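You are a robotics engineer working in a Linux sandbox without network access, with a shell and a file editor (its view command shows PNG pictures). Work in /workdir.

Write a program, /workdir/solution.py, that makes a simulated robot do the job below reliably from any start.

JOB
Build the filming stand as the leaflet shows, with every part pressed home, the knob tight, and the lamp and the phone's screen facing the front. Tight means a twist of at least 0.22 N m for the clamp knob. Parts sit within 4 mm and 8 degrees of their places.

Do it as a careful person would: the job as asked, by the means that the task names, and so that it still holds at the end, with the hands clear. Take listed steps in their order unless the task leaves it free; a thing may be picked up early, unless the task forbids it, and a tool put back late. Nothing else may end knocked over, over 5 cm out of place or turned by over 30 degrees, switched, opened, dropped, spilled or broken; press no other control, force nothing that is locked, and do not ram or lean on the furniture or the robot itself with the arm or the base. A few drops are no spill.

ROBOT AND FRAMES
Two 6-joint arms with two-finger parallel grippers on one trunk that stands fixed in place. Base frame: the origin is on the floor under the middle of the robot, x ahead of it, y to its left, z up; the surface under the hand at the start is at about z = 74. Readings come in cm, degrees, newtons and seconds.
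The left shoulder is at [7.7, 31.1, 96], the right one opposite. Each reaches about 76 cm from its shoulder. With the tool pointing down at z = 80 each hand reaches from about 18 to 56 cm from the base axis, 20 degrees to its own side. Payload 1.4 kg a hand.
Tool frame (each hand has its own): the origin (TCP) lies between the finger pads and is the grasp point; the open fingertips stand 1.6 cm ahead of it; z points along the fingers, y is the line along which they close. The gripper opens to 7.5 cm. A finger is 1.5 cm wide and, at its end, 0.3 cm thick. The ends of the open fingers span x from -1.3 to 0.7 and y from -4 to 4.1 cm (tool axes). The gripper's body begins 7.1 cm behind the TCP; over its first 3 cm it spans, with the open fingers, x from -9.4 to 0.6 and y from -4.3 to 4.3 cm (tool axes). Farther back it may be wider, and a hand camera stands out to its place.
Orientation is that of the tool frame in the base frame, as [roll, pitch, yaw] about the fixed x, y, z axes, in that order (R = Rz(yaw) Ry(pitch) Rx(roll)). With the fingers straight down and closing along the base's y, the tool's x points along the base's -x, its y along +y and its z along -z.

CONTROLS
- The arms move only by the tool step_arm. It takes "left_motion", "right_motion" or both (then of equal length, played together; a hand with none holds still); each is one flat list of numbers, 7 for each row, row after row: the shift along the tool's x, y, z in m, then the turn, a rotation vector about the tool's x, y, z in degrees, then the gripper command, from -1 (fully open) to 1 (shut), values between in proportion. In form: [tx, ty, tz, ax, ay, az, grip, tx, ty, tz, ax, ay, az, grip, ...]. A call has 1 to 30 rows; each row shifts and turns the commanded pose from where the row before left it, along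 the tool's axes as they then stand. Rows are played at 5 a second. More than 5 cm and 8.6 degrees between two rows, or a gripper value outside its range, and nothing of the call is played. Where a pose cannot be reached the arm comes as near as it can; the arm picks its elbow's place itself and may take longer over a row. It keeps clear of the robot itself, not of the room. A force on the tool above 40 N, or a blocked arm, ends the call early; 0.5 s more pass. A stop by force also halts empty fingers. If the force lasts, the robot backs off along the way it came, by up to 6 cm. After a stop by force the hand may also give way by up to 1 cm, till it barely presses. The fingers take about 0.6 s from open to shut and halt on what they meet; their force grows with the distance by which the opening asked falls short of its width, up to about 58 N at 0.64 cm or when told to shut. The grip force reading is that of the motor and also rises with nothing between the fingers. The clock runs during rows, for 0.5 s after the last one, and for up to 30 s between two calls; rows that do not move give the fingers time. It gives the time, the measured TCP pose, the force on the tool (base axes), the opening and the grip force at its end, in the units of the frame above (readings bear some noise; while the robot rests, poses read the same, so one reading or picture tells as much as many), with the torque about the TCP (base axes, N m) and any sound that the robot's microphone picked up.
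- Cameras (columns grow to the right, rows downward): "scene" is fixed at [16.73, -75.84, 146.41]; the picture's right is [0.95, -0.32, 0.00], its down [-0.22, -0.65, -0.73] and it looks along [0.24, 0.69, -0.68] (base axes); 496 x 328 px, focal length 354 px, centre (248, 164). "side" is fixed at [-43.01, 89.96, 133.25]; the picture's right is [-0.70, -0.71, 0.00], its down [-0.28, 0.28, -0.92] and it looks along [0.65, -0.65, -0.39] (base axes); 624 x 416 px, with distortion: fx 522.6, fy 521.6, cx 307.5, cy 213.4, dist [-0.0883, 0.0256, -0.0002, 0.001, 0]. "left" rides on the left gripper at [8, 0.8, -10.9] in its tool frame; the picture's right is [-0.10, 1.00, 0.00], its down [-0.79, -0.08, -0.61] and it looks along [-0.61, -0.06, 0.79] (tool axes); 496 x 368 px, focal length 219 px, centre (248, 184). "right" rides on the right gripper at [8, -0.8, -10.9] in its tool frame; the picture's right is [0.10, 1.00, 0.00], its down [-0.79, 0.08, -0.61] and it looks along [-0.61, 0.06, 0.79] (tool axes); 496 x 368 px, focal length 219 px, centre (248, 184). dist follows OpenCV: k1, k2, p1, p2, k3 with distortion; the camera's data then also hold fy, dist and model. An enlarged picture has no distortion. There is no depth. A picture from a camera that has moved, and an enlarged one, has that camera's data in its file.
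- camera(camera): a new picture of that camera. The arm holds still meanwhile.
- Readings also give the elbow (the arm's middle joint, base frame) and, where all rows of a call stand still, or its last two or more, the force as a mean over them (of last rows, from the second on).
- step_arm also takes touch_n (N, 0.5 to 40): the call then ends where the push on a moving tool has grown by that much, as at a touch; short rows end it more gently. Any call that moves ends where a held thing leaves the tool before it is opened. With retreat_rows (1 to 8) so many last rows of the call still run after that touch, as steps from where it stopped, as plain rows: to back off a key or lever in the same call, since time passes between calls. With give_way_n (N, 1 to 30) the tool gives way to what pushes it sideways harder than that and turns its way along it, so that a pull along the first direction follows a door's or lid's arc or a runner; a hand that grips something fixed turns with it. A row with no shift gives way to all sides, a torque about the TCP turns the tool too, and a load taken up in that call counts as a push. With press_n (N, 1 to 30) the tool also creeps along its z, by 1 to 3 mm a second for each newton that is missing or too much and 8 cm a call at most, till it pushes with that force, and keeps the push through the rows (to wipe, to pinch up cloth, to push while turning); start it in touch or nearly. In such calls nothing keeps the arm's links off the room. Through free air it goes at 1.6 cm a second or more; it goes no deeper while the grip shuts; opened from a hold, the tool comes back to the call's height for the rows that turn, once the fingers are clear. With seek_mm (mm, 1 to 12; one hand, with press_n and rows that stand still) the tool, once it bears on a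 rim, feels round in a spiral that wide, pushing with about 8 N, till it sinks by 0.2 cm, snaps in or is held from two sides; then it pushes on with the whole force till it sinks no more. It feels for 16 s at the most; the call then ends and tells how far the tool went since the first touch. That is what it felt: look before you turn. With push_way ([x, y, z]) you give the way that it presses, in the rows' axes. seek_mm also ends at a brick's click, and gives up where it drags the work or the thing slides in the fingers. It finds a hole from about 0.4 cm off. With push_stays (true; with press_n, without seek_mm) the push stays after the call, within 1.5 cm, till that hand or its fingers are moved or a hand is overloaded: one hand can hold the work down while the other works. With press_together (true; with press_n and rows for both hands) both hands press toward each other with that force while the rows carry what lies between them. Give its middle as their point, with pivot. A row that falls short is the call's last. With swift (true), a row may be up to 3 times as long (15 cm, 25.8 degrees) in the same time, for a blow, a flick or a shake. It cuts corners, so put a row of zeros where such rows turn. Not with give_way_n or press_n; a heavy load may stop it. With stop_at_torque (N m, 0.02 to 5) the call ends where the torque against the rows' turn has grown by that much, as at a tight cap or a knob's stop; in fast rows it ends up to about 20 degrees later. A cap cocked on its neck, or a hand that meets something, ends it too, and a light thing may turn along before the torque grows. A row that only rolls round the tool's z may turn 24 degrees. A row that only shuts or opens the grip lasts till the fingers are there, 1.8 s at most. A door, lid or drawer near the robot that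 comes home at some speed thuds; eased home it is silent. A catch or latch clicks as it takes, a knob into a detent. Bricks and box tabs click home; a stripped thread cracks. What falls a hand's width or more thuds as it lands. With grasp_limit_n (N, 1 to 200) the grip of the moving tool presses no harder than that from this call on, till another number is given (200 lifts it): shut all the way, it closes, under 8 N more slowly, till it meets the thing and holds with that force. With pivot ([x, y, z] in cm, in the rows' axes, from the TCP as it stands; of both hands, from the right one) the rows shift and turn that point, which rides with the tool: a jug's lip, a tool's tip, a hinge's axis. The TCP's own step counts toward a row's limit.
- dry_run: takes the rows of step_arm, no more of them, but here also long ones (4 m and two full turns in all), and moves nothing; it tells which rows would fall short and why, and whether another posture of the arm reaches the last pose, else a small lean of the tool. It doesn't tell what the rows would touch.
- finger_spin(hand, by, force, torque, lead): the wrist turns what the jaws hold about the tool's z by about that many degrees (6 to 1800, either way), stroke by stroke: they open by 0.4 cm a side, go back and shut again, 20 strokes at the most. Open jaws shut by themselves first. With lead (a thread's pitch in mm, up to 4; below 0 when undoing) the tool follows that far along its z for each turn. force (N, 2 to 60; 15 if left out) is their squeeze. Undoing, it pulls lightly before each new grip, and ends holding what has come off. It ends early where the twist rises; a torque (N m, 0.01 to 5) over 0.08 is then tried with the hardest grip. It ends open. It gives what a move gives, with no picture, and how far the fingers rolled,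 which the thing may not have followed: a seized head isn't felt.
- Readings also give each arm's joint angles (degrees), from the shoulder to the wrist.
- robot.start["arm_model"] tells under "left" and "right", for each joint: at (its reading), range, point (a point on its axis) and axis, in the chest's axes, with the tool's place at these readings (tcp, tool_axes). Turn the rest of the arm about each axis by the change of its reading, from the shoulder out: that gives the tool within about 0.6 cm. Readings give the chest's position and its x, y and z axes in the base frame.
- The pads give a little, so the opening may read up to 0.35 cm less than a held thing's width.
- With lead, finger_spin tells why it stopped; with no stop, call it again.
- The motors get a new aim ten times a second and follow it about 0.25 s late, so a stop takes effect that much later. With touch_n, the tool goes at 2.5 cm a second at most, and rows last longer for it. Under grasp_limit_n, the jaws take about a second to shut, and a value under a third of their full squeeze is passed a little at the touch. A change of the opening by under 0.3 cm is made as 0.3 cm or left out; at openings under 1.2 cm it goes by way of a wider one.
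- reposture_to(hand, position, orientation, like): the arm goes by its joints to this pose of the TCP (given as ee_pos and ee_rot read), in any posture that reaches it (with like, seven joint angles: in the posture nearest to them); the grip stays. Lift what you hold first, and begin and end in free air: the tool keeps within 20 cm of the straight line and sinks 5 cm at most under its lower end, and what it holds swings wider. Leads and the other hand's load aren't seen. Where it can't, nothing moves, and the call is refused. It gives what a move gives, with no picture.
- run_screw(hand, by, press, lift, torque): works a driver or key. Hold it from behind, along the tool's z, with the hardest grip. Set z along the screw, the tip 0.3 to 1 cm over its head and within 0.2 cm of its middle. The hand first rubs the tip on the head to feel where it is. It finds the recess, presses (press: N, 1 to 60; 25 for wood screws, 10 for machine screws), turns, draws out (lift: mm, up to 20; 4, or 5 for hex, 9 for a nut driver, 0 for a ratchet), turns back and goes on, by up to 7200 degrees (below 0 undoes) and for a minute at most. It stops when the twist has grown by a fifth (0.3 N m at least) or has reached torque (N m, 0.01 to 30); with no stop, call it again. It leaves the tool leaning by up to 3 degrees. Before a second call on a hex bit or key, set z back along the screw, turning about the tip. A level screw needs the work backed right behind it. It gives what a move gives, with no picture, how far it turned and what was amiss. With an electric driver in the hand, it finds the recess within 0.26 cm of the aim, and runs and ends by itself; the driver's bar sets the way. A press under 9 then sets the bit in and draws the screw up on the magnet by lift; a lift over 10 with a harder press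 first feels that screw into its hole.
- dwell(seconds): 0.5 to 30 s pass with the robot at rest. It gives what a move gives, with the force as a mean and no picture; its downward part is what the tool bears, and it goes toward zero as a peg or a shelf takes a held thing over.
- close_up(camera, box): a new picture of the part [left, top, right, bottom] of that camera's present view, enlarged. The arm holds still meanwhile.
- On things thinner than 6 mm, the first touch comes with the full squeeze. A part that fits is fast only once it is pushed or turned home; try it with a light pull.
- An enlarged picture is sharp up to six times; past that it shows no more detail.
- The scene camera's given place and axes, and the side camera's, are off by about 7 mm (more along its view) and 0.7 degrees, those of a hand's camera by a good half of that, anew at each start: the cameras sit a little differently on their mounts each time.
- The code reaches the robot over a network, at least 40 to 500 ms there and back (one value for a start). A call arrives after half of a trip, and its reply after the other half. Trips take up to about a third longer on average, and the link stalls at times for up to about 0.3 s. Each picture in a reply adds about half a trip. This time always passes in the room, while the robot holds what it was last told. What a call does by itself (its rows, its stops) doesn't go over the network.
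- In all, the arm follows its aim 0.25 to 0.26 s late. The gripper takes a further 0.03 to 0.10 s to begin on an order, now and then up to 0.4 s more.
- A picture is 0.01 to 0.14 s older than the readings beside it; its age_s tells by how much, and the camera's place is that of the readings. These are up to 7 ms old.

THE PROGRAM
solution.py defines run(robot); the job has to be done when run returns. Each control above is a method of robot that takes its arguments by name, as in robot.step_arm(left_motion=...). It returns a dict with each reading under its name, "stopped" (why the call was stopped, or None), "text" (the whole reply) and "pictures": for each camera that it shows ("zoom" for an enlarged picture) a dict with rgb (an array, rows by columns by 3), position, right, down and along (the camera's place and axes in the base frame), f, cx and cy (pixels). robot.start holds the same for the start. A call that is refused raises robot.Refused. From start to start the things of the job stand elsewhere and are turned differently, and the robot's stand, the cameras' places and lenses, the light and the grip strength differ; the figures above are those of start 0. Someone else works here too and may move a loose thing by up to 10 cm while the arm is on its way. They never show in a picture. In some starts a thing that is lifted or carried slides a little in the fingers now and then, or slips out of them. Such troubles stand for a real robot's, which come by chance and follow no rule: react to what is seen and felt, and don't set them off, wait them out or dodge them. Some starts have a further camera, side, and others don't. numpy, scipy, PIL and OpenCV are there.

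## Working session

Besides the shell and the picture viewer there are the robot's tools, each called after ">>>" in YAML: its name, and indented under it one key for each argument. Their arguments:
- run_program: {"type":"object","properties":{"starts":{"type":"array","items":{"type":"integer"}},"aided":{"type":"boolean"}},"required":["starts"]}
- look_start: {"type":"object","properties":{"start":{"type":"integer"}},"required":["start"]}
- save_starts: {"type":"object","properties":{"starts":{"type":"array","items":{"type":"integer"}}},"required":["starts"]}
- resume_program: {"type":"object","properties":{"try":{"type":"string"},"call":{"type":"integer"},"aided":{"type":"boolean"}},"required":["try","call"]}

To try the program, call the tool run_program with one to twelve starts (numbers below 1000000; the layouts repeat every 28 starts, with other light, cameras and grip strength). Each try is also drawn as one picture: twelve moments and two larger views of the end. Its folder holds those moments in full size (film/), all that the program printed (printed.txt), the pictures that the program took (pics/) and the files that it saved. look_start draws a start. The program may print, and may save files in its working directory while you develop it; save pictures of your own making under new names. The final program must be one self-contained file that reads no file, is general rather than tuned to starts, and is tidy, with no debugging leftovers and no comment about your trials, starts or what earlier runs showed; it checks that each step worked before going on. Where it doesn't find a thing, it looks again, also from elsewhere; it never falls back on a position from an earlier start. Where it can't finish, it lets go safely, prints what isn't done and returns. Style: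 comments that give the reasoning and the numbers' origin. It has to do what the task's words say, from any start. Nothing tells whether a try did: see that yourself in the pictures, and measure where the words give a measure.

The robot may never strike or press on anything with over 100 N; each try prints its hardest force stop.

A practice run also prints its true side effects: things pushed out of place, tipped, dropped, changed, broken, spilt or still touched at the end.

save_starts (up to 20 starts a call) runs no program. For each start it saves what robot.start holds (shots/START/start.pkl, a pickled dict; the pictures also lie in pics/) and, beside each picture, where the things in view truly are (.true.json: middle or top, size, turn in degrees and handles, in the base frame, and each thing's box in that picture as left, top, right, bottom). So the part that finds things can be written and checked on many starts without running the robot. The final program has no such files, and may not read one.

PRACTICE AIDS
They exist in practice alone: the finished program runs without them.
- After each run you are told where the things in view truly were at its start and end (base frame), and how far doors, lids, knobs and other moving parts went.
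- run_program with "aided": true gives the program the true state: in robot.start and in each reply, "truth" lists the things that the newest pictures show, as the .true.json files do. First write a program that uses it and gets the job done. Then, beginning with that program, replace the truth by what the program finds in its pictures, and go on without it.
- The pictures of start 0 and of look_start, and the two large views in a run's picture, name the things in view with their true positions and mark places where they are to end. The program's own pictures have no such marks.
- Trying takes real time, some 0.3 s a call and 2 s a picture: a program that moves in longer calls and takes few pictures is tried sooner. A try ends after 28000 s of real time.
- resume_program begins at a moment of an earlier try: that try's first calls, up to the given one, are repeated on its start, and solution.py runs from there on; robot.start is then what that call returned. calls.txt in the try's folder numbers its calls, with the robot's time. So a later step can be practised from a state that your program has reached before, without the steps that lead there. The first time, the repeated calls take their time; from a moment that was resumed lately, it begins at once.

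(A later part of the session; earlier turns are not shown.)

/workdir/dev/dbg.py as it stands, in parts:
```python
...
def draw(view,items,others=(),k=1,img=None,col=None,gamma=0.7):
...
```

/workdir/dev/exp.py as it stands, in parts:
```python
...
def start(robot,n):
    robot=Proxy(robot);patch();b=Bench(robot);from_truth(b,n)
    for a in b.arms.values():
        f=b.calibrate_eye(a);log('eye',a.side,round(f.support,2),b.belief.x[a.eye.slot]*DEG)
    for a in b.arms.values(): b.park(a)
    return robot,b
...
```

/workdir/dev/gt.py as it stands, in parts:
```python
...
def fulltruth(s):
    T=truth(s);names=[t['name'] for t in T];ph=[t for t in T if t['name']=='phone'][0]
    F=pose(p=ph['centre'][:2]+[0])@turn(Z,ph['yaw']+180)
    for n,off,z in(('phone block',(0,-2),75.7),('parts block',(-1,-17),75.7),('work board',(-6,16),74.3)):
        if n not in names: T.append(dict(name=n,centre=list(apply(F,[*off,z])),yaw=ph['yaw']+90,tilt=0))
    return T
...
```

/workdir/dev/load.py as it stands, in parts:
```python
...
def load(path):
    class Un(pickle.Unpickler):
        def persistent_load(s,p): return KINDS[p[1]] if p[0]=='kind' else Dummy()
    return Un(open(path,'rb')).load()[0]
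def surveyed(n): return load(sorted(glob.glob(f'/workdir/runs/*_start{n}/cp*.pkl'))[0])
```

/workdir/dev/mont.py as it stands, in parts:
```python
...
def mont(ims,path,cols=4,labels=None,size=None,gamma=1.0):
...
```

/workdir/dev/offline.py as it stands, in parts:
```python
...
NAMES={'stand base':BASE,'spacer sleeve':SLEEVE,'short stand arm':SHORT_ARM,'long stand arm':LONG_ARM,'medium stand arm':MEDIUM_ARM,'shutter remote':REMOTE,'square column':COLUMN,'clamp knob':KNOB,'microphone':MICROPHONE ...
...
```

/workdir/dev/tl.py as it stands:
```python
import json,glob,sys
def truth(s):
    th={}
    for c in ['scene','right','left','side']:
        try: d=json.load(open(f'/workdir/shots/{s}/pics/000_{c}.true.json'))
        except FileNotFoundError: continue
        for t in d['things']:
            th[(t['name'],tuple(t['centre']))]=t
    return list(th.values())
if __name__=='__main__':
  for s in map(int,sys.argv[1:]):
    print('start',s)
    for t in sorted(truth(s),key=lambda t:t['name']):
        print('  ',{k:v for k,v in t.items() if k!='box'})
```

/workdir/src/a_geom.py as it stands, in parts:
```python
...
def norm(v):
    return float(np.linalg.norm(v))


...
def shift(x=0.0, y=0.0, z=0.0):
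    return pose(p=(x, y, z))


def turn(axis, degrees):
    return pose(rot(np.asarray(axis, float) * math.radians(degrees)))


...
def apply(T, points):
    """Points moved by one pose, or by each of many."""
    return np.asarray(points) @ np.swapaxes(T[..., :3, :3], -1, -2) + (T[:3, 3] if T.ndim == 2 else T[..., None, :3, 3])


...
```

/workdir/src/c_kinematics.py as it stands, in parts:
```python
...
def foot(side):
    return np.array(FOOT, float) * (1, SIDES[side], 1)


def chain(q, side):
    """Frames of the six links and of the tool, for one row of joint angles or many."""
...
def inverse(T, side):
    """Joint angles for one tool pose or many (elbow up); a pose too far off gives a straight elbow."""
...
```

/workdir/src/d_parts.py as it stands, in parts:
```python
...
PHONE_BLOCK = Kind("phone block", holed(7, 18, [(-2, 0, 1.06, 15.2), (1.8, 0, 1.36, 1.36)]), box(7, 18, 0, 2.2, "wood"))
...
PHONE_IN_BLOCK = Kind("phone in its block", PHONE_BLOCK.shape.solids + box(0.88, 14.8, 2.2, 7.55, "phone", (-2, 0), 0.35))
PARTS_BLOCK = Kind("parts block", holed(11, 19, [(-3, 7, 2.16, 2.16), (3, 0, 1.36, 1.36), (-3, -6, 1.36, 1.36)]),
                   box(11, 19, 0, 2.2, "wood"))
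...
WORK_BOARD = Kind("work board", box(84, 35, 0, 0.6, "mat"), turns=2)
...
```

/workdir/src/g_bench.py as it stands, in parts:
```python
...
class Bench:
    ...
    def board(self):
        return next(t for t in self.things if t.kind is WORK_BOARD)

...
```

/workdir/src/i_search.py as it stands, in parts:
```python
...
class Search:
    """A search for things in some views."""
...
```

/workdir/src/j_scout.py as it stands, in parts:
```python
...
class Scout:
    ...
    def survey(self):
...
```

```bash
cd /workdir && for f in dev/aid.py dev/harness.py dev/load.py dev/s2.py dev/e1.py dev/offline.py dev/dbg.py dev/ed.py s2 l2 py solution.py; do echo "=== $f"; cat $f; done; ls runs | tail -20
```

```text
=== dev/aid.py
"""logging hooks and truth-based scout"""
from harness import *
import k_job
from k_job import Job,Scout,wrist_lever
sl=lambda T:round(math.degrees(math.acos(np.clip(-T[2,2],-1,1))))
def wrap(cls,name,before=None,after=None):
    f=getattr(cls,name)
    def g(self,*a,**k):
        if before: before(self,*a,**k)
        r=f(self,*a,**k)
        if after: after(self,r,*a,**k)
        return r
    setattr(cls,name,g)
def hooks():
    now=lambda j:f"[{j.robot.n} t={j.robot.last['t']:.0f}]"
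    wrap(Job,'grasp',lambda j,th,p:log(now(j),'GRASP',th.name,p.arm.side,f'cost {p.cost:.1f} slant {sl(th.T@p.grasp)}','at',th.middle.round(1),'grip',p.grasp[:3,3]),
         lambda j,r,th,p:log('  width',p.arm.width,'want',p.width,'off',between(th.T@p.grasp,p.arm.T)*DEG))
    wrap(Job,'take',None,lambda j,r,th,p:log('  in hand',between(inv(p.grasp),th.local)*DEG,'F',p.arm.reply[p.arm.side+'_ft_force']))
    st=lambda tag:(lambda j,r,p:log(' ',now(j),tag,'off',between(p.T,p.arm.load.T)*DEG,'h %.2f'%j.height(p),'F',p.arm.reply[p.arm.side+'_ft_force']))
    wrap(Arm,'grip',None,lambda a,r,o:log('    grip %.1f'%o,'->',a.width,a.reply[a.side+'_gripper_force']) if o<3 else None)
    wrap(k_job.Planner,'direct',None,lambda p,r,arm,g:log('  direct %.1f'%r.cost))
    wrap(Job,'sink',None,st('sink'))
    def hov(j,r,p,*a): j._h=between(p.T,p.arm.load.T)*DEG
    wrap(Job,'hover',None,hov)
    def tapped(j,r,p,aside):
        d=between(p.T,p.arm.load.T)*DEG;log(f'  tap[{j.robot.n}] aim',aside,'hover',j._h[:2],'land',d[:2],'h %.2f'%(j.height(p)-p.goal.depth),'rot',d[3:].round(1))
    wrap(Job,'tap',None,tapped)
    wrap(Job,'enter',lambda j,p:log(now(j),'FIT',p.arm.side,f'cost {p.cost:.1f} slant {sl(j.tool_at(p,0))} short {p.short:.1f}'))
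    wrap(Job,'leave',None,lambda j,r,arm,th,g:log(' ',now(j),'left high %.2f'%r,truth_of(j.robot,th)))
    wrap(Job,'drag',None,lambda j,r,base,p,path:log(' ',now(j),'dragged off',between(path[-1],base.T)*DEG))
    wrap(Job,'set_down',lambda j,p:log(now(j),'PUT',p.T[:3,3]))
    wrap(Job,'push',None,lambda j,r,arm,**k:log(' ',now(j),'push snap',r,'lever %.1f'%wrist_lever(arm.T)))
    wrap(Job,'fit_part',lambda j,k,g:(save(j,j.robot,k.name),log(now(j),'STEP',k.name)),None)
def truthful(n):
    def survey(s):
        b=s.bench;from_truth(b,n)
        for t in b.things:
            if t.kind is not WORK_BOARD: b.lay(t)
        for a in b.arms.values(): b.calibrate_eye(a)
        for a in b.arms.values(): b.park(a)
    def inspect(s,th):
        b=s.bench
        if th.checked: return
        arm=b.go_look(th.middle,26);v=b.picture(arm.side,th.corners,2)
        if hasattr(th,'cands'): disambiguate(b,th,v);th.cands=[0]
        b.observe(v,th,jump=k_job.NUDGE);th.checked=True
    Scout.survey=survey;Scout.inspect=inspect
def main(robot,aided=True):
    try:
        n=int(os.getcwd().split('start')[-1]);hooks()
        if aided: truthful(n)
        r=resumed(robot)
        if r:
            j=r[1];k=len(j.built)-1
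            for i,(kind,goal) in enumerate(k_job.leaflet(j.built[0],j.placed)):
                if i>=k: j.fit_part(kind,goal)
        else:
            patch();Job(Proxy(robot)).work()
    except Exception: log(traceback.format_exc())
=== dev/harness.py
from offline import *
import traceback
LOG=open('log.txt','w')
def log(*a): print(*a,file=LOG,flush=True)
DEG=np.array([1,1,1,57.3,57.3,57.3])
class Proxy:
    def __init__(s,r): s._r=r;s.start=r.start;s.Refused=r.Refused;s.n=0;s.last=r.start;s.truth=r.start.get('truth');s.verbose=False
    def __getattr__(s,name):
        f=getattr(s._r,name)
        def call(**k):
            s.n+=1
            try: r=f(**k)
            except s.Refused as e: log('  REFUSED',name,str(e)[:300]);raise
            if r.get('truth'): s.truth=r['truth']
            if 't' in r: s.last=r
            known=('t','stopped','text','pictures','truth','chest position','chest axes')
            extra={a:b for a,b in r.items() if a not in known and not any(a.endswith(e) for e in('_ee_pos','_ee_rot','_ft_force','_ft_torque','_width','_gripper_force','_joint angles','_elbow','_mean force','stops so far',"z of",'of its own'))}
            if r.get('stopped') or extra or s.verbose: log(f'  [{s.n} t={r.get("t")}]',name,{a:b for a,b in k.items() if 'motion' not in a},'stopped:',r.get('stopped'),extra)
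            return r
        return call
def from_truth(bench,n):
    T=fulltruth(n%28);things={}
    for t in T:
        k=NAMES[t['name']];C=candidates(t)
        th=bench.add(k,C[0],spread(.1,.1,.05,.5,.5,1));th.cands=C;th.truthname=t['name']
    return bench.things
def disambiguate(bench,th,view):
    if len(th.cands)==1: return
    view.camera=view.eye.T
    others=[(t.kind.shape,t.T) for t in bench.things if t is not th and t.kind is not WORK_BOARD]
    F=[fit([view],[(th.kind.shape,np.eye(4))],C,spread(.5,.5,.3,2,2,3),others) for C in th.cands]
    i=int(np.argmax([f.support for f in F]));log('  cands',th.name,[round(f.support,2) for f in F])
    th.reset(bench.room,th.cands[i],spread(.3,.3,.1,1,1,2));bench.lay(th)
    if F[i].support>.4: th.cands=[th.cands[i]]
def truth_of(robot,th):
    c=[t for t in robot.truth or [] if NAMES.get(t['name']) is th.kind]
    if not c: return None
    t=min(c,key=lambda t:norm(t['centre']-th.middle))
    return f"true {t['centre']} yaw {t['yaw']} tilt {t['tilt']} est-true {th.middle-t['centre']}"
COUNT=[0]
def patch():
    obs=Bench.observe
    def observe(self,view,thing,*a,**k):
        T0=thing.T;f=obs(self,view,thing,*a,**k)
        if not hasattr(view,'img'): view.img=None;COUNT[0]+=1;view.no=COUNT[0]
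        view.camera=view.eye.T
        view.img=draw(view,[(thing.shape,thing.T if f.support>=.35 else f.T)],[(t.kind.shape,t.T) for t in self.things if t is not thing and t.kind is not WORK_BOARD],img=view.img)
        cv2.imwrite(f'o{view.no:03d}.jpg',view.img[...,::-1])
        log(f'  o{view.no} [{self.robot.n}] {thing.name} sup {f.support:.2f} n {f.count} d {between(T0,f.T)*DEG}',truth_of(self.robot,thing) or '')
        return f
    Bench.observe=observe
    st=Arm.settle
    def settle(self,T,point,allowed,*a,**k):
        e0=lever(point-self.T[:3,3])@between(self.T,T);n=self.robot.n;r=st(self,T,point,allowed,*a,**k)
        log(f'  settle {self.robot.n-n} calls: {e0*DEG} -> {lever(point-self.T[:3,3])@between(self.T,T)*DEG}');return r
    Arm.settle=settle
import os,json,d_parts
KINDS={k.name:k for k in vars(d_parts).values() if isinstance(k,Kind)}
def save(obj,robot,tag=''):
    class Pk(pickle.Pickler):
        def persistent_id(s,o):
            if isinstance(o,Kind): return ('kind',o.name)
            if isinstance(o,Proxy): return ('robot',0)
    with open(f'cp{robot.n}.pkl','wb') as f: Pk(f).dump((obj,robot.n,robot.truth,robot.last,COUNT[0]))
    log('CHECKPOINT',robot.n,tag)
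def resumed(robot):
    """state saved by an earlier try, if this is a resumed one"""
    if robot.start.get('t',9)<.5: return None
    folder,n=open('/workdir/resume.txt').read().split();robot=Proxy(robot)
    class Un(pickle.Unpickler):
        def persistent_load(s,p): return KINDS[p[1]] if p[0]=='kind' else robot
    obj,robot.n,robot.truth,robot.last,COUNT[0]=Un(open(f'/workdir/runs/{folder}/cp{n}.pkl','rb')).load();patch()
    for t in obj.bench.things: t.shape=t.kind.shape
    return robot,obj
=== dev/load.py
from offline import *
import d_parts,glob
KINDS={k.name:k for k in vars(d_parts).values() if isinstance(k,Kind)}
class Dummy:
    class Refused(Exception): pass
def load(path):
    class Un(pickle.Unpickler):
        def persistent_load(s,p): return KINDS[p[1]] if p[0]=='kind' else Dummy()
    return Un(open(path,'rb')).load()[0]
def surveyed(n): return load(sorted(glob.glob(f'/workdir/runs/*_start{n}/cp*.pkl'))[0])
=== dev/s2.py
from load import *
def err(b,kind,T,n):
    ts=[t for t in fulltruth(n%28) if NAMES[t['name']] is kind]
    if not ts: return apply(inv(b.board.T),T[:3,3])
    bt=[t for t in fulltruth(n%28) if t['name']=='parts block'][0];ref=b.all(PARTS_BLOCK)
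    c=apply(T,kind.shape.middle)-((ref[0].middle-bt['centre'])*[1,1,0] if ref else 0);t=min(ts,key=lambda t:norm(c-t['centre']))
    tilt=math.degrees(math.acos(np.clip(T[2,2],-1,1)))
    return f"{norm(c-t['centre']):.1f}cm tilt {tilt:.0f}/{t['tilt']} BAD" if norm(c-t['centre'])>(1 if ref else 5) or abs(tilt-t['tilt'])>6 else ''
def run(n,show=False):
    b,V=surveyed(n);b.unseen=[];t0=time.time()
    S=Search(b,V[:1]);s,T=find_board(S.clues[0])
    S.adopt(WORK_BOARD,fit(V[:1],[(WORK_BOARD.shape,np.eye(4))],T,spread(.8,.8,.2,.3,.3,1)))
    S=Search(b,V[1:7]);o=[];best=S.best
    def logged(kind):
        R=best(kind);k=PHONE_BLOCK if kind is PHONE_IN_BLOCK else kind
        o.append(f"{kind.name[:7]} {'/'.join('%.2f'%r.score for r in R[:2])} {err(b,k,R[0].T,n) if R else ''};");return R
    S.best=logged
    missing=S.collect((PARTS_BLOCK,PHONE_BLOCK,BASE,LONG_ARM,MEDIUM_ARM,SHORT_ARM),.45);o.append(f'\n   missing {[k.name for k in missing]}')
    left=S.admit(V[7:]);o.append(f'left {len(left)}')
    missing=S.collect(missing,.4);left=S.admit(left);o.append(f'left {len(left)}')
    missing=S.collect(missing+[LEAFLET,PHONE,REMOTE,WINDSCREEN,LAMP,KNOB,SLEEVE,SLEEVE,SLEEVE,CRADLE,COLUMN,MICROPHONE],.3);o.append(f'MISSING {[k.name for k in missing]}' if missing else '')
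    print(n,f'{time.time()-t0:.0f}s',*o,flush=True)
    return b,V
if __name__=='__main__':
    for n in sys.argv[1:]: b,V=run(int(n))
    for v in V: v.camera=v.eye.T
    mont([draw(v,[(t.kind.shape,t.T) for t in b.things if t.kind is not WORK_BOARD]) for v in V[1:]],'v/a.png',4,size=(496,350))
=== dev/e1.py
"""survey only; saves all views"""
from aid import *
def main(robot):
    try:
        j=Job(Proxy(robot));V=[];b=j.bench;pic=Bench.picture;n=int(os.getcwd().split('start')[-1])
        real=Search.collect,Search.admit;Search.collect=lambda s,k,l:k;Search.admit=lambda s,v:v
        def picture(s,*a,**k): V.append(pic(s,*a,**k));return V[-1]
        Bench.picture=picture;j.scout.survey();save((b,V[2:]),j.robot)
    except Exception: log(traceback.format_exc())
=== dev/offline.py
from dbg import *
from i_search import *
from gt import fulltruth
NAMES={'stand base':BASE,'spacer sleeve':SLEEVE,'short stand arm':SHORT_ARM,'long stand arm':LONG_ARM,'medium stand arm':MEDIUM_ARM,'shutter remote':REMOTE,'square column':COLUMN,'clamp knob':KNOB,'microphone':MICROPHONE,'foam windscreen':WINDSCREEN,'video lamp':LAMP,'phone cradle':CRADLE,'phone':PHONE,'phone block':PHONE_BLOCK,'parts block':PARTS_BLOCK,'work board':WORK_BOARD}
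def candidates(t):
    k=NAMES[t['name']];c=pose(p=t['centre']);m=pose(p=-k.shape.middle)
    extra={'medium stand arm':-90,'short stand arm':180}.get(t['name'],0)
    if t['tilt']<1: return [c@turn(Z,t['yaw']+extra)@m]
    if t['tilt']<20: return [c@turn(Z,t['yaw'])@turn(a,t['tilt'])@turn(Z,extra)@m for a in (X,-X,Y,-Y)]
    return [c@turn(Z,t['yaw']+j*90)@turn(Y,t['tilt'])@turn(Z,r)@m for j in range(4) for r in ((90,270) if k in(LAMP,CRADLE) else (0,))]
class Fake:
    class Refused(Exception): pass
    def __init__(s,n): s.start=pickle.load(open(f'/workdir/shots/{n}/start.pkl','rb'))
def scene(n):
    b=Bench(Fake(n))
    for t in fulltruth(n):
        k=NAMES[t['name']];th=b.add(k,candidates(t)[0],spread(.1,.1,.05,.5,.5,1));th.t=t
    return b
def layout(n):
    b=Bench(Fake(n))
    for name,T in pickle.load(open('/workdir/dev/layouts.pkl','rb'))[n]: b.add(NAMES[name],T,spread(.1,.1,.05,.5,.5,1))
    return b
def get(b,kind): return [t for t in b.things if t.kind is kind]
COL={'black':(20,20,20),'dark':(70,70,70),'white':(255,255,255),'red':(220,30,30),'blue':(30,80,220),'yellow':(240,200,0),'metal':(170,200,210),'light':(235,235,200),'purple':(130,40,190),'orange':(255,120,0),'wood':(190,140,80),'mat':(150,150,150),'led':(255,255,150),'hole':(0,0,0)}
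def topview(b,k=3.0,extra=()):
    im=np.full((int(72*k),int(130*k),3),205,np.uint8)
    px=lambda p:np.c_[(65-p[:,1])*k,(80-p[:,0])*k].round().astype(np.int32)
    S=[(apply(t.T,s.corners),COL[s.colour]) for t in b.things for s in t.kind.shape.solids]+[(s.corners,(90,90,110)) for s in TRUNK.solids]
    for c,col in sorted(S,key=lambda e:e[0][:,2].max()): cv2.fillConvexPoly(im,cv2.convexHull(px(c)),col)
    for shape,T in extra:
        for s in shape.solids: cv2.polylines(im,[cv2.convexHull(px(apply(T,s.corners)))],True,(0,160,0))
    for y in(30,-30): cv2.circle(im,tuple(map(int,px(np.array([[6,y]]))[0])),int(42*k),(180,180,220))
    return im
=== dev/dbg.py
import sys; sys.path[:0]=['/workdir/src','/workdir/dev']
from b_vision import *
from mont import mont
import pickle,time
np.set_printoptions(precision=2,suppress=True,linewidth=200)
def campose(p):
    R=np.array([p['right'],p['down'],p['along']]).T;u,_,v=np.linalg.svd(R)
    return pose(u@v,p['position'])
def draw(view,items,others=(),k=1,img=None,col=None,gamma=0.7):
    im=cv2.resize((255*(view.rgb/255.)**gamma).astype(np.uint8),None,fx=k,fy=k,interpolation=cv2.INTER_CUBIC) if img is None else img
    if not len(items): return im
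    e=Edges(view,list(items),others,6,4)
    if e.count:
        w,_=match(e.offset,e.strength,np.zeros(e.count),np.full(e.count,1.5))
        for p,ww in zip(e.pixels,w):
            q=np.round((p+.5)*k-.5).astype(int)
            cv2.circle(im,tuple(map(int,q)),1,col or ((0,255,0) if ww>.3 else (255,0,255)),-1)
    return im
=== dev/ed.py
def sub(f,a,b):
    f=f if '/' in f else [x for x in __import__('glob').glob('/workdir/src/'+f+'_*.py')][0]
    s=open(f).read();assert s.count(a)==1,(f,a,s.count(a));open(f,'w').write(s.replace(a,b))
def span(f,a,z,b):
    """replace from a up to (not including) z"""
    f=f if '/' in f else [x for x in __import__('glob').glob('/workdir/src/'+f+'_*.py')][0]
    s=open(f).read();assert s.count(a)==1,(f,a,s.count(a));i=s.index(a);j=s.index(z,i) if z else len(s);open(f,'w').write(s[:i]+b+s[j:])
=== s2
#!/bin/bash
cd /workdir; ./py dev/s2.py 28 29 30 31 32 33 > /tmp/o1 2>&1 & ./py dev/s2.py 34 35 36 37 38 39 > /tmp/o2 2>&1; wait; cat /tmp/o1 /tmp/o2 | sed "s, 0\.\([0-9][0-9]\), \1,g; s,/0\.,/,g; s, ;,;,g"
=== l2
#!/bin/bash
# l2 start [from-pattern] : condensed log
cd /workdir; d=$(ls -d runs/* | grep "start$1\$" | tail -1); echo $d; awk "/${2:-.}/{f=1} f" $d/log.txt | grep -v "${3:-^  o[0-9]\|settle\|cands\|CHECK\|^    \|aid.py}" | sed 's/  */ /g; s/\[ /[/g; s/ \]/]/g; s/\([[ -]\)0\./\1./g' | cut -c1-${4:-200}
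=== py
#!/bin/bash
cd /workdir; OMP_NUM_THREADS=1 OPENBLAS_NUM_THREADS=1 PYTHONPATH=$PYTHONPATH:/workdir/dev:/workdir/src:/workdir exec python3 "$@"
=== solution.py
import sys; sys.path[:0]=['/workdir/dev','/workdir/src']
import e1
def run(robot): e1.main(robot)
033_start18
034_start18
035_start18
036_start18
037_start18
038_start18
039_start18
040_start18
041_start41
041_start42
041_start43
041_start45
041_start47
041_start49
041_start50
041_start52
041_start54
041_start56
041_start59
041_start62
```

```bash
cd /workdir && for d in runs/041*; do echo $d $(ls $d | head -20 | tr '\n' ' '); grep -c . $d/log.txt; grep -A8 Traceback $d/log.txt; cat $d/printed.txt | sort | uniq -c | head -4; done 2>&1 | cut -c1-160 | head -60; cat dev/gt.py dev/mont.py
```

```text
runs/041_start41 calls.txt cp31.pkl film film.png log.txt pics printed.txt solution.py
1
runs/041_start42 calls.txt cp31.pkl film film.png log.txt pics printed.txt solution.py
1
runs/041_start43 calls.txt cp27.pkl film film.png log.txt pics printed.txt solution.py
1
      2 Leaving out a view: no place to look from.
runs/041_start45 calls.txt cp30.pkl film film.png log.txt pics printed.txt solution.py
1
      1 Leaving out a view: no place to look from.
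runs/041_start47 calls.txt cp30.pkl film film.png log.txt pics printed.txt solution.py
1
runs/041_start49 calls.txt cp25.pkl film film.png log.txt pics printed.txt solution.py
1
      3 Leaving out a view: no place to look from.
runs/041_start50 calls.txt cp31.pkl film film.png log.txt pics printed.txt solution.py
1
      1 Leaving out a view: no place to look from.
runs/041_start52 calls.txt cp32.pkl film film.png log.txt pics printed.txt solution.py
1
runs/041_start54 calls.txt cp30.pkl film film.png log.txt pics printed.txt solution.py
1
runs/041_start56 calls.txt cp31.pkl film film.png log.txt pics printed.txt solution.py
1
runs/041_start59 calls.txt cp23.pkl film film.png log.txt pics printed.txt solution.py
1
      4 Leaving out a view: no place to look from.
runs/041_start62 calls.txt cp23.pkl film film.png log.txt pics printed.txt solution.py
1
      4 Leaving out a view: no place to look from.
from dimfit import *
from parts0 import P,fingers
from tl import truth
from k0 import readpose
S={n:Shape(f(p),0.12 if n not in('work board',) else .5) for n,(f,p) in P.items()}
def tpose(t,flip=0):
    T=pose(p=t['centre'])@turn(Z,t['yaw'])
    if flip<2: T=T@turn(X,t['tilt']*(1-2*flip))
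    else: T=T@turn(Z,0)@turn(Y,t['tilt']*(5-2*flip))
    if t['name']=='medium stand arm': T=T@turn(Z,-90)
    if t['name']=='short stand arm': T=T@turn(Z,180)
    return T@pose(p=-S[t['name']].middle)
def fulltruth(s):
    T=truth(s);names=[t['name'] for t in T];ph=[t for t in T if t['name']=='phone'][0]
    F=pose(p=ph['centre'][:2]+[0])@turn(Z,ph['yaw']+180)
    for n,off,z in(('phone block',(0,-2),75.7),('parts block',(-1,-17),75.7),('work board',(-6,16),74.3)):
        if n not in names: T.append(dict(name=n,centre=list(apply(F,[*off,z])),yaw=ph['yaw']+90,tilt=0))
    return T
cov_m=spread(.4,.3,.5,.3,.3,.3)
def mount(view,h,w):
    C=camintool(h);v=View(view,C)
    f=fit([v],[(Shape(fingers(w)),np.eye(4))],np.eye(4),cov_m)
    return inv(f.T)@C
def covers(M,w):
    return [(Shape(fingers(w+0)+box(10.4,max(8.8,w+5),-9.5,-5.6,'black',(-4.3,0))+box(6,6,-20,-9,'black',(-4.4,0)),1),inv(M))]
def localise(pic,cam,cv,items,cov):
    """true camera pose"""
    v=View(pic,cam,cv);piv=pose(p=apply(cam,[0,-4,20]))
    f=fit([v],[(s,inv(piv)@T) for s,T in items],piv,cov,rounds=4)
    D=f.T@inv(piv)
    return inv(D)@cam,f
import cv2,numpy as np
def mont(ims,path,cols=4,labels=None,size=None,gamma=1.0):
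    out=[]
    for k,i in enumerate(ims):
        i=i.copy()
        if size: i=cv2.resize(i,size,interpolation=cv2.INTER_AREA if size[0]<i.shape[1] else cv2.INTER_CUBIC)
        if gamma!=1: i=(255*(i/255.)**gamma).astype(np.uint8)
        i=np.ascontiguousarray(i[...,::-1])
        if labels: cv2.putText(i,str(labels[k]),(3,14),0,0.5,(0,255,255),1)
        out.append(i)
    while len(out)%cols: out.append(out[0]*0)
    cv2.imwrite(path,np.vstack([np.hstack(out[i:i+cols]) for i in range(0,len(out),cols)]))
```

```bash
cd /workdir && cat > dev/s2.py <<'EOF'
from load import *
import j_scout
from j_scout import Scout
def err(b,kind,T,n):
    ts=[t for t in fulltruth(n%28) if NAMES[t['name']] is kind]
    if not ts: return ''
    bt=[t for t in fulltruth(n%28) if t['name']=='parts block'][0];ref=b.all(PARTS_BLOCK)
    c=apply(T,kind.shape.middle)-((ref[0].middle-bt['centre'])*[1,1,0] if ref else 0);t=min(ts,key=lambda t:norm(c-t['centre']))
    tilt=math.degrees(math.acos(np.clip(T[2,2],-1,1)))
    return f"{norm(c-t['centre']):.1f}cm tilt {tilt:.0f}/{t['tilt']} BAD" if norm(c-t['centre'])>(1.2 if ref else 5) or abs(tilt-t['tilt'])>6 else ''
def run(n,show=False):
    b,V=surveyed(n);t0=time.time();board=b.board;sc=Scout(b);o=[]
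    def lb(): b.things.append(board);return board
    sc.locate_board=lb;sc.scene_tiles=lambda:V[1:7];sc.hand_views=lambda *a:V[7:];b.park=b.calibrate_eye=lambda a:None
    best,admit=Search.best,Search.admit
    def logged(s,kind):
        R=best(s,kind);k=PHONE_BLOCK if kind is PHONE_IN_BLOCK else kind
        o.append(f"{kind.name[:7]} {'/'.join('%.2f'%r.score for r in R[:2])} {err(b,k,R[0].T,n) if R else ''};");return R
    def adm(s,v):
        r=admit(s,v);o.append(f'[left {len(r)}/{len(v)}]');return r
    Search.best,Search.admit=logged,adm
    sc.survey();Search.best,Search.admit=best,admit
    print(n,f'{time.time()-t0:.0f}s',*o,flush=True)
    return b,V
if __name__=='__main__':
    for n in sys.argv[1:]: b,V=run(int(n))
    for v in V: v.camera=v.eye.T
    mont([draw(v,[(t.kind.shape,t.T) for t in b.things if t.kind is not WORK_BOARD]) for v in V[1:]],'v/a.png',4,size=(496,350))
EOF
cat > s2 <<'EOF'
#!/bin/bash
cd /workdir; ./py dev/s2.py 41 42 43 45 47 49 > /tmp/o1 2>&1 & ./py dev/s2.py 50 52 54 56 59 62 > /tmp/o2 2>&1; wait; cat /tmp/o1 /tmp/o2 | sed "s, 0\.\([0-9][0-9]\), \1,g; s,/0\.,/,g; s, ;,;,g"
EOF
time ./s2
```

```text
41 14s parts b 57/45; phone i 65/39; base 63/28; long ar 52/38; medium  54/34; short a 55/38; [left 0/8] [left 0/0] [left 0/0] leaflet 43/19; phone 30/26; clamp k 71/46; sleeve 60/59; sleeve 58/54; sleeve 58/22; windscr 44/37; shutter 43/33; lamp 46/36; cradle 72/63; column 53/39; microph 58/32;
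42 12s parts b 73/55; phone i 47/23; base 48/20; long ar 64/37; medium  57/32; short a 67/67; [left 0/8] [left 0/0] [left 0/0] leaflet 48/29; phone 45/37; clamp k 72/48; sleeve 63/61; sleeve 61/49; sleeve 50/23; windscr 44/36; shutter 42/24; lamp 56/36; cradle 71/43; column 45/31; microph 59/35;
43 11s parts b 50/43; phone i 73/31; base 60/28; long ar 66/52; medium  46/33; short a 62/34; [left 0/6] [left 0/0] [left 0/0] leaflet 43; phone 37/29; clamp k 70/48; sleeve 64/62; sleeve 63/62; sleeve 62/25; windscr 45/34; shutter 44/30; lamp 58/38; cradle 65/53; column 48/36; microph 56/31;
45 15s parts b 74/56; phone i 44/39 2.8cm tilt 0/0 BAD; base 67/27; long ar 50/35 1.2cm tilt 11/0 BAD; medium  43/30 0.8cm tilt 12/0 BAD; short a 43/27 1.1cm tilt 12/0 BAD; [left 0/7] phone i 42/35; medium  36/23; short a 37/27 0.8cm tilt 11/0 BAD; [left 0/0] medium  36/23; short a 43/30; [left 0/0] leaflet 41/15; phone 46/16; clamp k 68/45; sleeve 56/52; sleeve 56/54; sleeve 54/26; windscr 50/36; shutter 43/25; lamp 61/35; cradle 46/45; column 45/35; microph 48/23;
47 15s parts b 53/42; phone i 58/29; base 16/12 42.4cm tilt 1/0 BAD; long ar 22/21 1.1cm tilt 178/0 BAD; medium  10/08 52.1cm tilt 10/0 BAD; short a 11/10 51.9cm tilt 80/0 BAD; [left 2/8] base 14/14 44.6cm tilt 0/0 BAD; long ar 23/17 0.3cm tilt 11/0 BAD; medium  42/31; short a 34/24 0.8cm tilt 15/0 BAD; [left 0/2] base 18/13 42.6cm tilt 1/0 BAD; long ar 34/25 0.7cm tilt 7/0 BAD; short a 33/23; [left 0/0] leaflet 30/15; phone 28/27; clamp k 25/15 32.8cm tilt 22/0 BAD; sleeve 42/38 75.1cm tilt 88/0 BAD; sleeve 27/18; sleeve 34/31 41.2cm tilt 100/0 BAD; windscr 42/38; shutter 39/33 0.7cm tilt 22/0 BAD; lamp 71/47; cradle 56/54 1.5cm tilt 87/90 BAD; column 58/44; microph 50/30;
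49 10s parts b 64/50; phone i 69/24; base 67/20; long ar 76/55; medium  49/30; short a 56/41; [left 0/5] [left 0/0] [left 0/0] leaflet 39; phone 39/32; clamp k 68/47; sleeve 66/63; sleeve 63/63; sleeve 63; windscr 37/36; shutter 43/43 0.9cm tilt 21/0 BAD; lamp 60/43; cradle 61/49; column 43/30; microph 44/21;
50 13s parts b 62/48; phone i 42/29; base 60/29; long ar 60/34; medium  68/41; short a 51/34; [left 0/7] phone i 41/26; [left 0/0] [left 0/0] leaflet 47/37; phone 32/26 0.3cm tilt 6/0 BAD; clamp k 63/44; sleeve 66/59; sleeve 61/57; sleeve 58/18; windscr 47/39; shutter 39/34; lamp 39/38; cradle 60/54; column 56/52; microph 44/20;
52 12s parts b 63/45; phone i 63/26; base 60/28; long ar 71/37; medium  59/37; short a 58/34; [left 0/8] [left 0/0] [left 0/0] leaflet 34/14; phone 31/26; clamp k 67/47; sleeve 62/59; sleeve 62/57; sleeve 54/18; windscr 40/32; shutter 43/26; lamp 59/39; cradle 62/47; column 61/40; microph 56/30;
54 13s parts b 57/46; phone i 42/27; base 61/31; long ar 69/40; medium  48/35 1.6cm tilt 1/0 BAD; short a 73/44; [left 0/8] phone i 39/23; [left 0/0] [left 0/0] leaflet 49/26; phone 40/36; clamp k 57/40; sleeve 61/54; sleeve 57/53; sleeve 53/23; windscr 33/25; shutter 51/32; lamp 25/24 2.0cm tilt 101/64 BAD; cradle 49/44; column 48/35; microph 54/29;
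56 13s parts b 67/52; phone i 37/24; base 60/27; long ar 71/37; medium  57/33; short a 60/39; [left 0/8] phone i 39/32; [left 0/0] [left 0/0] leaflet 43/41; phone 45/24; clamp k 71/45; sleeve 65/64; sleeve 64/60; sleeve 59/35; windscr 43/36; shutter 43/39; lamp 53/40; cradle 57/50; column 58/40; microph 58/30;
59 10s parts b 61/48; phone i 54/22; base 62/26; long ar 51/49 0.5cm tilt 7/0 BAD; medium  49/26; short a 65/42; [left 0/4] [left 0/0] [left 0/0] leaflet 41/36; phone 30/28; clamp k 66/46; sleeve 57/54; sleeve 63/54; sleeve 54/22; windscr 36/35; shutter 43/37 14.3cm tilt 66/0 BAD; lamp 48/46; cradle 48/44 30.3cm tilt 107/90 BAD; column 31/31 4.0cm tilt 80/93 BAD; microph 37/17 3.1cm tilt 89/95 BAD;
62 10s parts b 68/51; phone i 42/30; base 57/27; long ar 68/38; medium  50/31; short a 63/42; [left 0/4] phone i 46/32; [left 0/0] [left 0/0] leaflet 44/21; phone 40/32; clamp k 69/47; sleeve 70/61; sleeve 63/52; sleeve 52/27; windscr 39/37; shutter 50/32 0.4cm tilt 12/0 BAD; lamp 56/42; cradle 55/48 0.3cm tilt 8/0 BAD; column 62/39; microph 27/26 0.9cm tilt 82/95 BAD;
real	1m18.898s
user	2m29.635s
sys	0m0.976s
```

```bash
cd /workdir && ./py dev/s2.py 47 >/dev/null
```

```text
(no output)
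```

View /workdir/v/a.png

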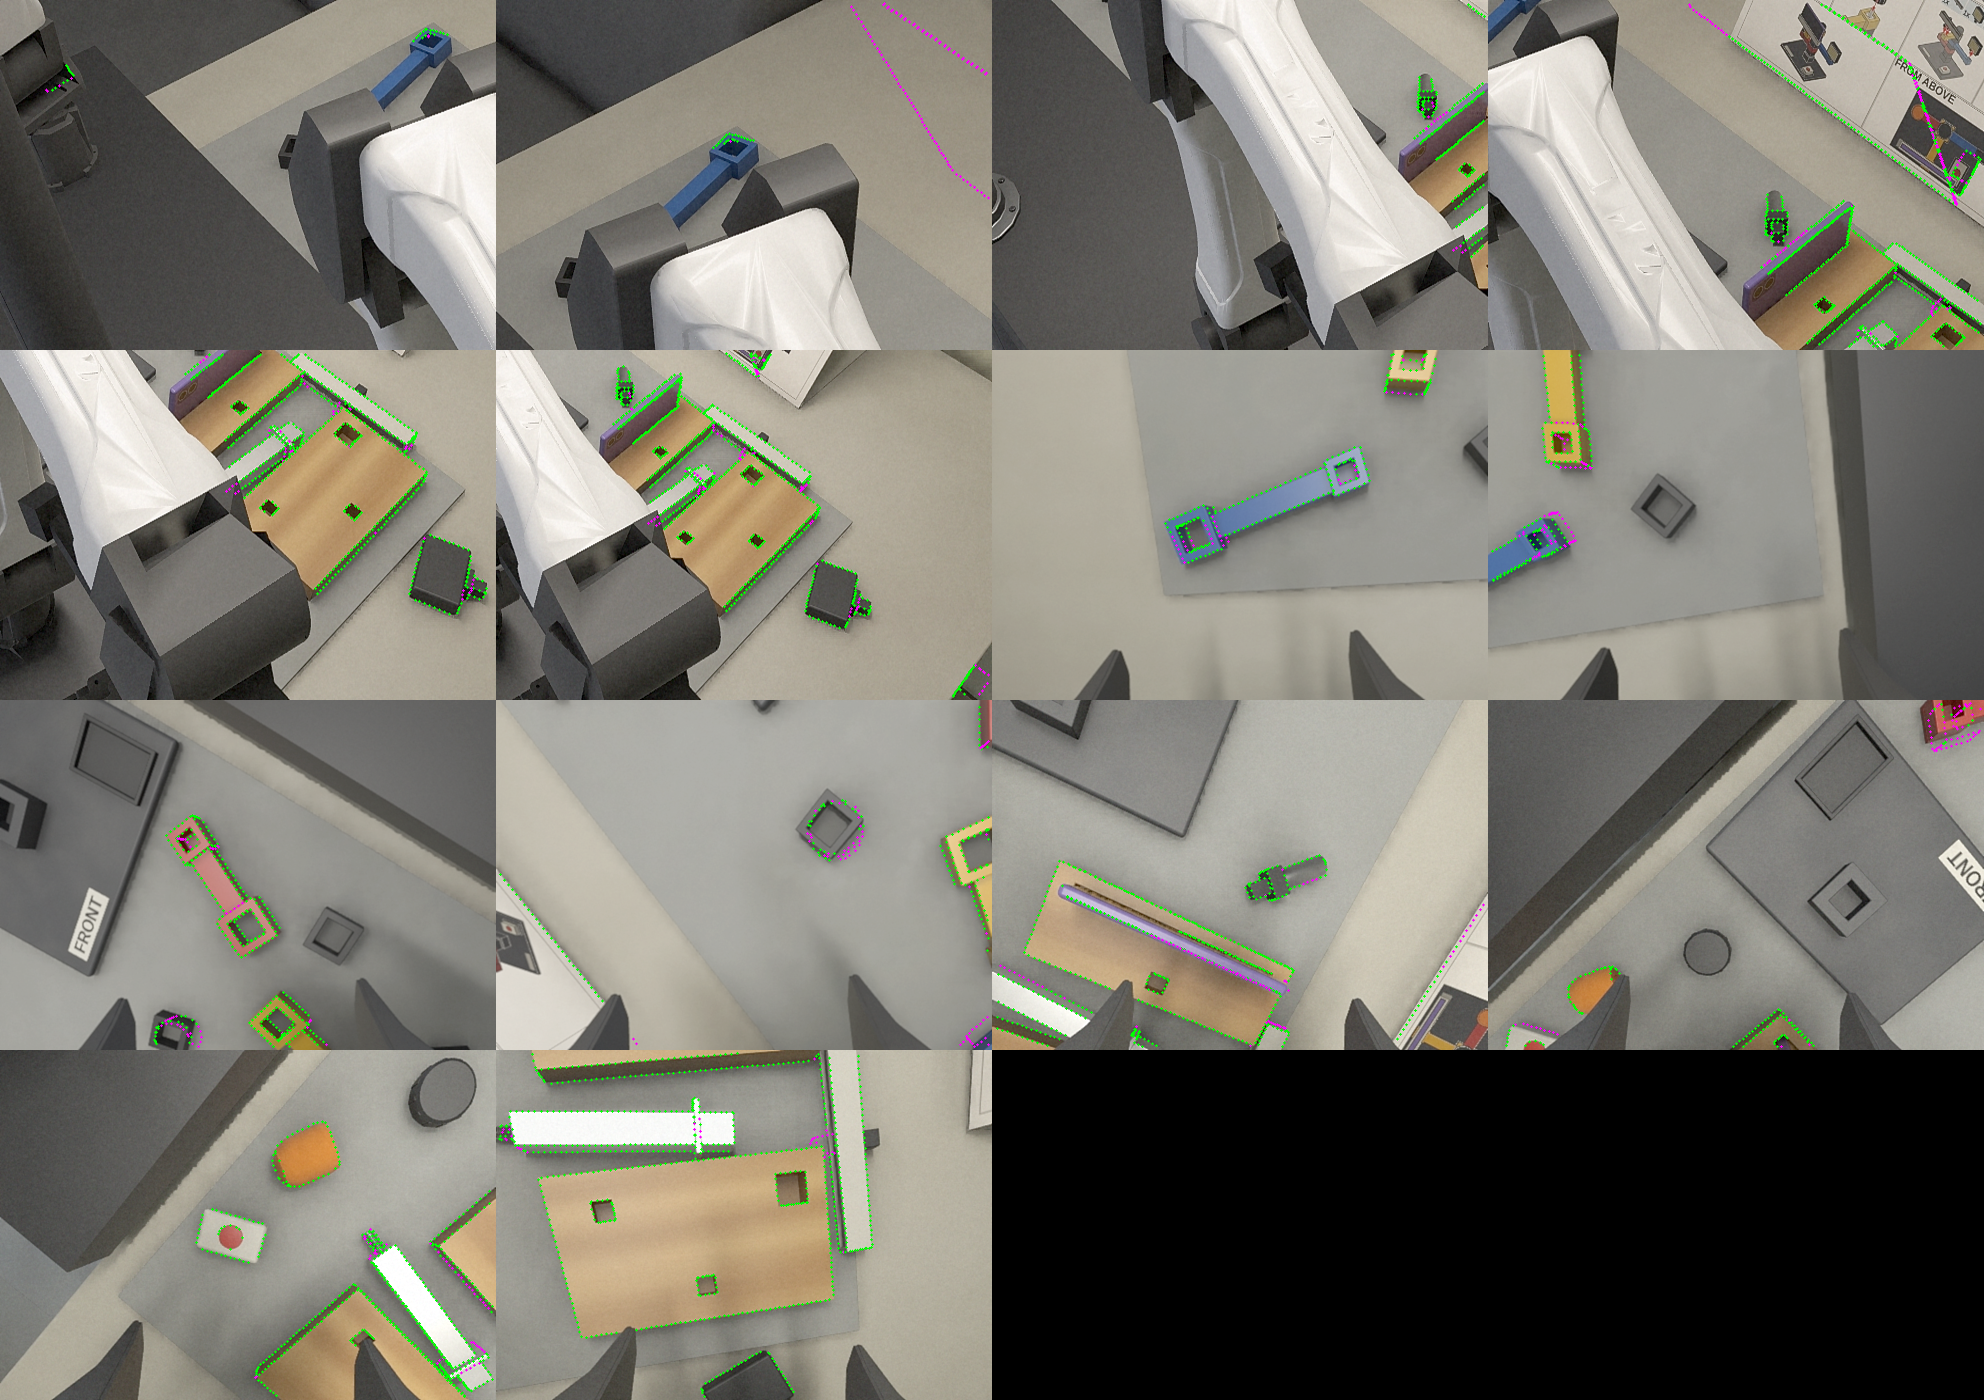

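```bash
cd /workdir && cat > /tmp/c.py <<'EOF'
from load import *
for n in range(28):
    s=pickle.load(open(f'/workdir/shots/{n}/start.pkl','rb'));p=s['pictures']
    print(n,np.round(p['scene']['position']),np.round(p['side']['position']) if 'side' in p else '',end=' | ' if n%2==0 else '\n')
for n in (41,42,43,45,47,49,50,52,54,56,59,62):
    b,V=surveyed(n);print(n,V[0].camera[:3,3].round(),b.board.T[:2,3].round(),end=' | ')
b,V=surveyed(47);a=b.arms['right']
for q1 in (-105,-90,-70,-50):
  for r,z in ((19,4),(26,4),(30,-5),(15,0)):
    T=shift(*foot('right'))@turn(Z,q1)@shift(r,0,z)@turn(Y,180);q=inverse(T,'right');print(q1,r,z,q.round(),chain(q,'right')[2,:3,3].round(),chain(q,'right')[3,:3,3].round())
EOF
./py /tmp/c.py
```

```text
0 [ 17. -76. 146.] [-43.  90. 133.] | 1 [ 16.  50. 170.] [-33. 147. 137.]
2 [ 58. -57. 169.] [  6. -85. 107.] | 3 [-12. 134. 178.] [ 27.  90. 113.]
4 [ 44. -81. 144.] [ 92.  81. 131.] | 5 [ 67. -71. 159.] [ 37.  82. 126.]
6 [ 62. -70. 147.] [  21. -115.  135.] | 7 [ 68. -71. 146.] [  4. -93. 111.]
8 [  25. -109.  163.] [  2.  89. 128.] | 9 [ 83. -74. 142.] [ 20. -90. 113.]
10 [ 19.  74. 147.] [  8. -90. 115.] | 11 [  9.  91. 161.] [ -1. 145. 129.]
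12 [ 75. -88. 177.] [ -1. -84. 113.] | 13 [ 11. -78. 139.] [-22. 105. 132.]
14 [ 30. -65. 169.] [ 14.  89. 117.] | 15 [ 59. -63. 160.] [ -6.  84. 118.]
16 [  1.  80. 145.] [  7. 133. 117.] | 17 [ 76. -52. 164.] [ 17. 129. 126.]
18 [ 87. -65. 146.] [  4. -81. 114.] | 19 [ 11. -92. 141.] [ 31.  80. 122.]
20 [ 76. -60. 171.] [  7.  72. 108.] | 21 [ 77. -51. 165.] [  7. -83. 121.]
22 [  0. -87. 197.] [ -10. -134.  122.] | 23 [ 65. -64. 154.] [ 11.  85. 118.]
24 [ 11. -73. 152.] [ -18. -119.  116.] | 25 [ 20. -76. 143.] [  5. 119. 125.]
26 [ 82. -69. 144.] [ -13. -116.  113.] | 27 [ 66. -93. 148.] [ 14. 108. 130.]
41 [ 68. -62. 160.] [39. -1.] | 42 [ 66. -78. 152.] [45. -3.] | 43 [ 63. -97. 175.] [48. -1.] | 45 [ 75.  55. 170.] [49.  7.] | 47 [-15. -63. 160.] [34. -4.] | 49 [ 27. -59. 166.] [51.  3.] | 50 [  2. -93. 193.] [ 43. -11.] | 52 [  7. -78. 144.] [46. -4.] | 54 [ 26. -57. 166.] [49.  1.] | 56 [ 69. -62. 160.] [42.  5.] | 59 [ 77. -41. 168.] [52.  3.] | 62 [ 28. -52. 171.] [51.  6.] | -105 19 4 [-105.   -8.  108.   81.   -0.    0.] [  6. -28. 122.] [ -0. -53. 124.]
-105 26 4 [-105.    7.   93.   80.   -0.    0.] [  5. -35. 122.] [ -2. -59. 124.]
-105 30 -5 [-105.   18.  100.   62.   -0.    0.] [  3. -40. 121.] [ -3. -63. 115.]
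-105 15 0 [-105.  -17.  124.   74.   -0.    0.] [  7. -24. 121.] [  1. -49. 120.]
-90 19 4 [-90.  -8. 108.  81.  -0.   0.] [  6. -28. 122.] [  6. -53. 124.]
-90 26 4 [-90.   7.  93.  80.  -0.   0.] [  6. -35. 122.] [  6. -60. 124.]
-90 30 -5 [-90.  18. 100.  62.  -0.   0.] [  6. -40. 121.] [  6. -64. 115.]
-90 15 0 [-90. -17. 124.  74.  -0.   0.] [  6. -24. 121.] [  6. -49. 120.]
-70 19 4 [-70.  -8. 108.  81.  -0.   0.] [  5. -28. 122.] [ 14. -52. 124.]
-70 26 4 [-70.   7.  93.  80.  -0.   0.] [  8. -35. 122.] [ 16. -59. 124.]
-70 30 -5 [-70.  18. 100.  62.  -0.   0.] [  9. -39. 121.] [ 18. -62. 115.]
-70 15 0 [-70. -17. 124.  74.  -0.   0.] [  4. -25. 121.] [ 13. -48. 120.]
-50 19 4 [-50.  -8. 108.  81.  -0.   0.] [  5. -29. 122.] [ 21. -48. 124.]
-50 26 4 [-50.   7.  93.  80.  -0.   0.] [  9. -34. 122.] [ 26. -53. 124.]
-50 30 -5 [-50.  18. 100.  62.   0.   0.] [ 12. -38. 121.] [ 28. -56. 115.]
-50 15 0 [-50. -17. 124.  74.   0.   0.] [  2. -26. 121.] [ 18. -45. 120.]
```

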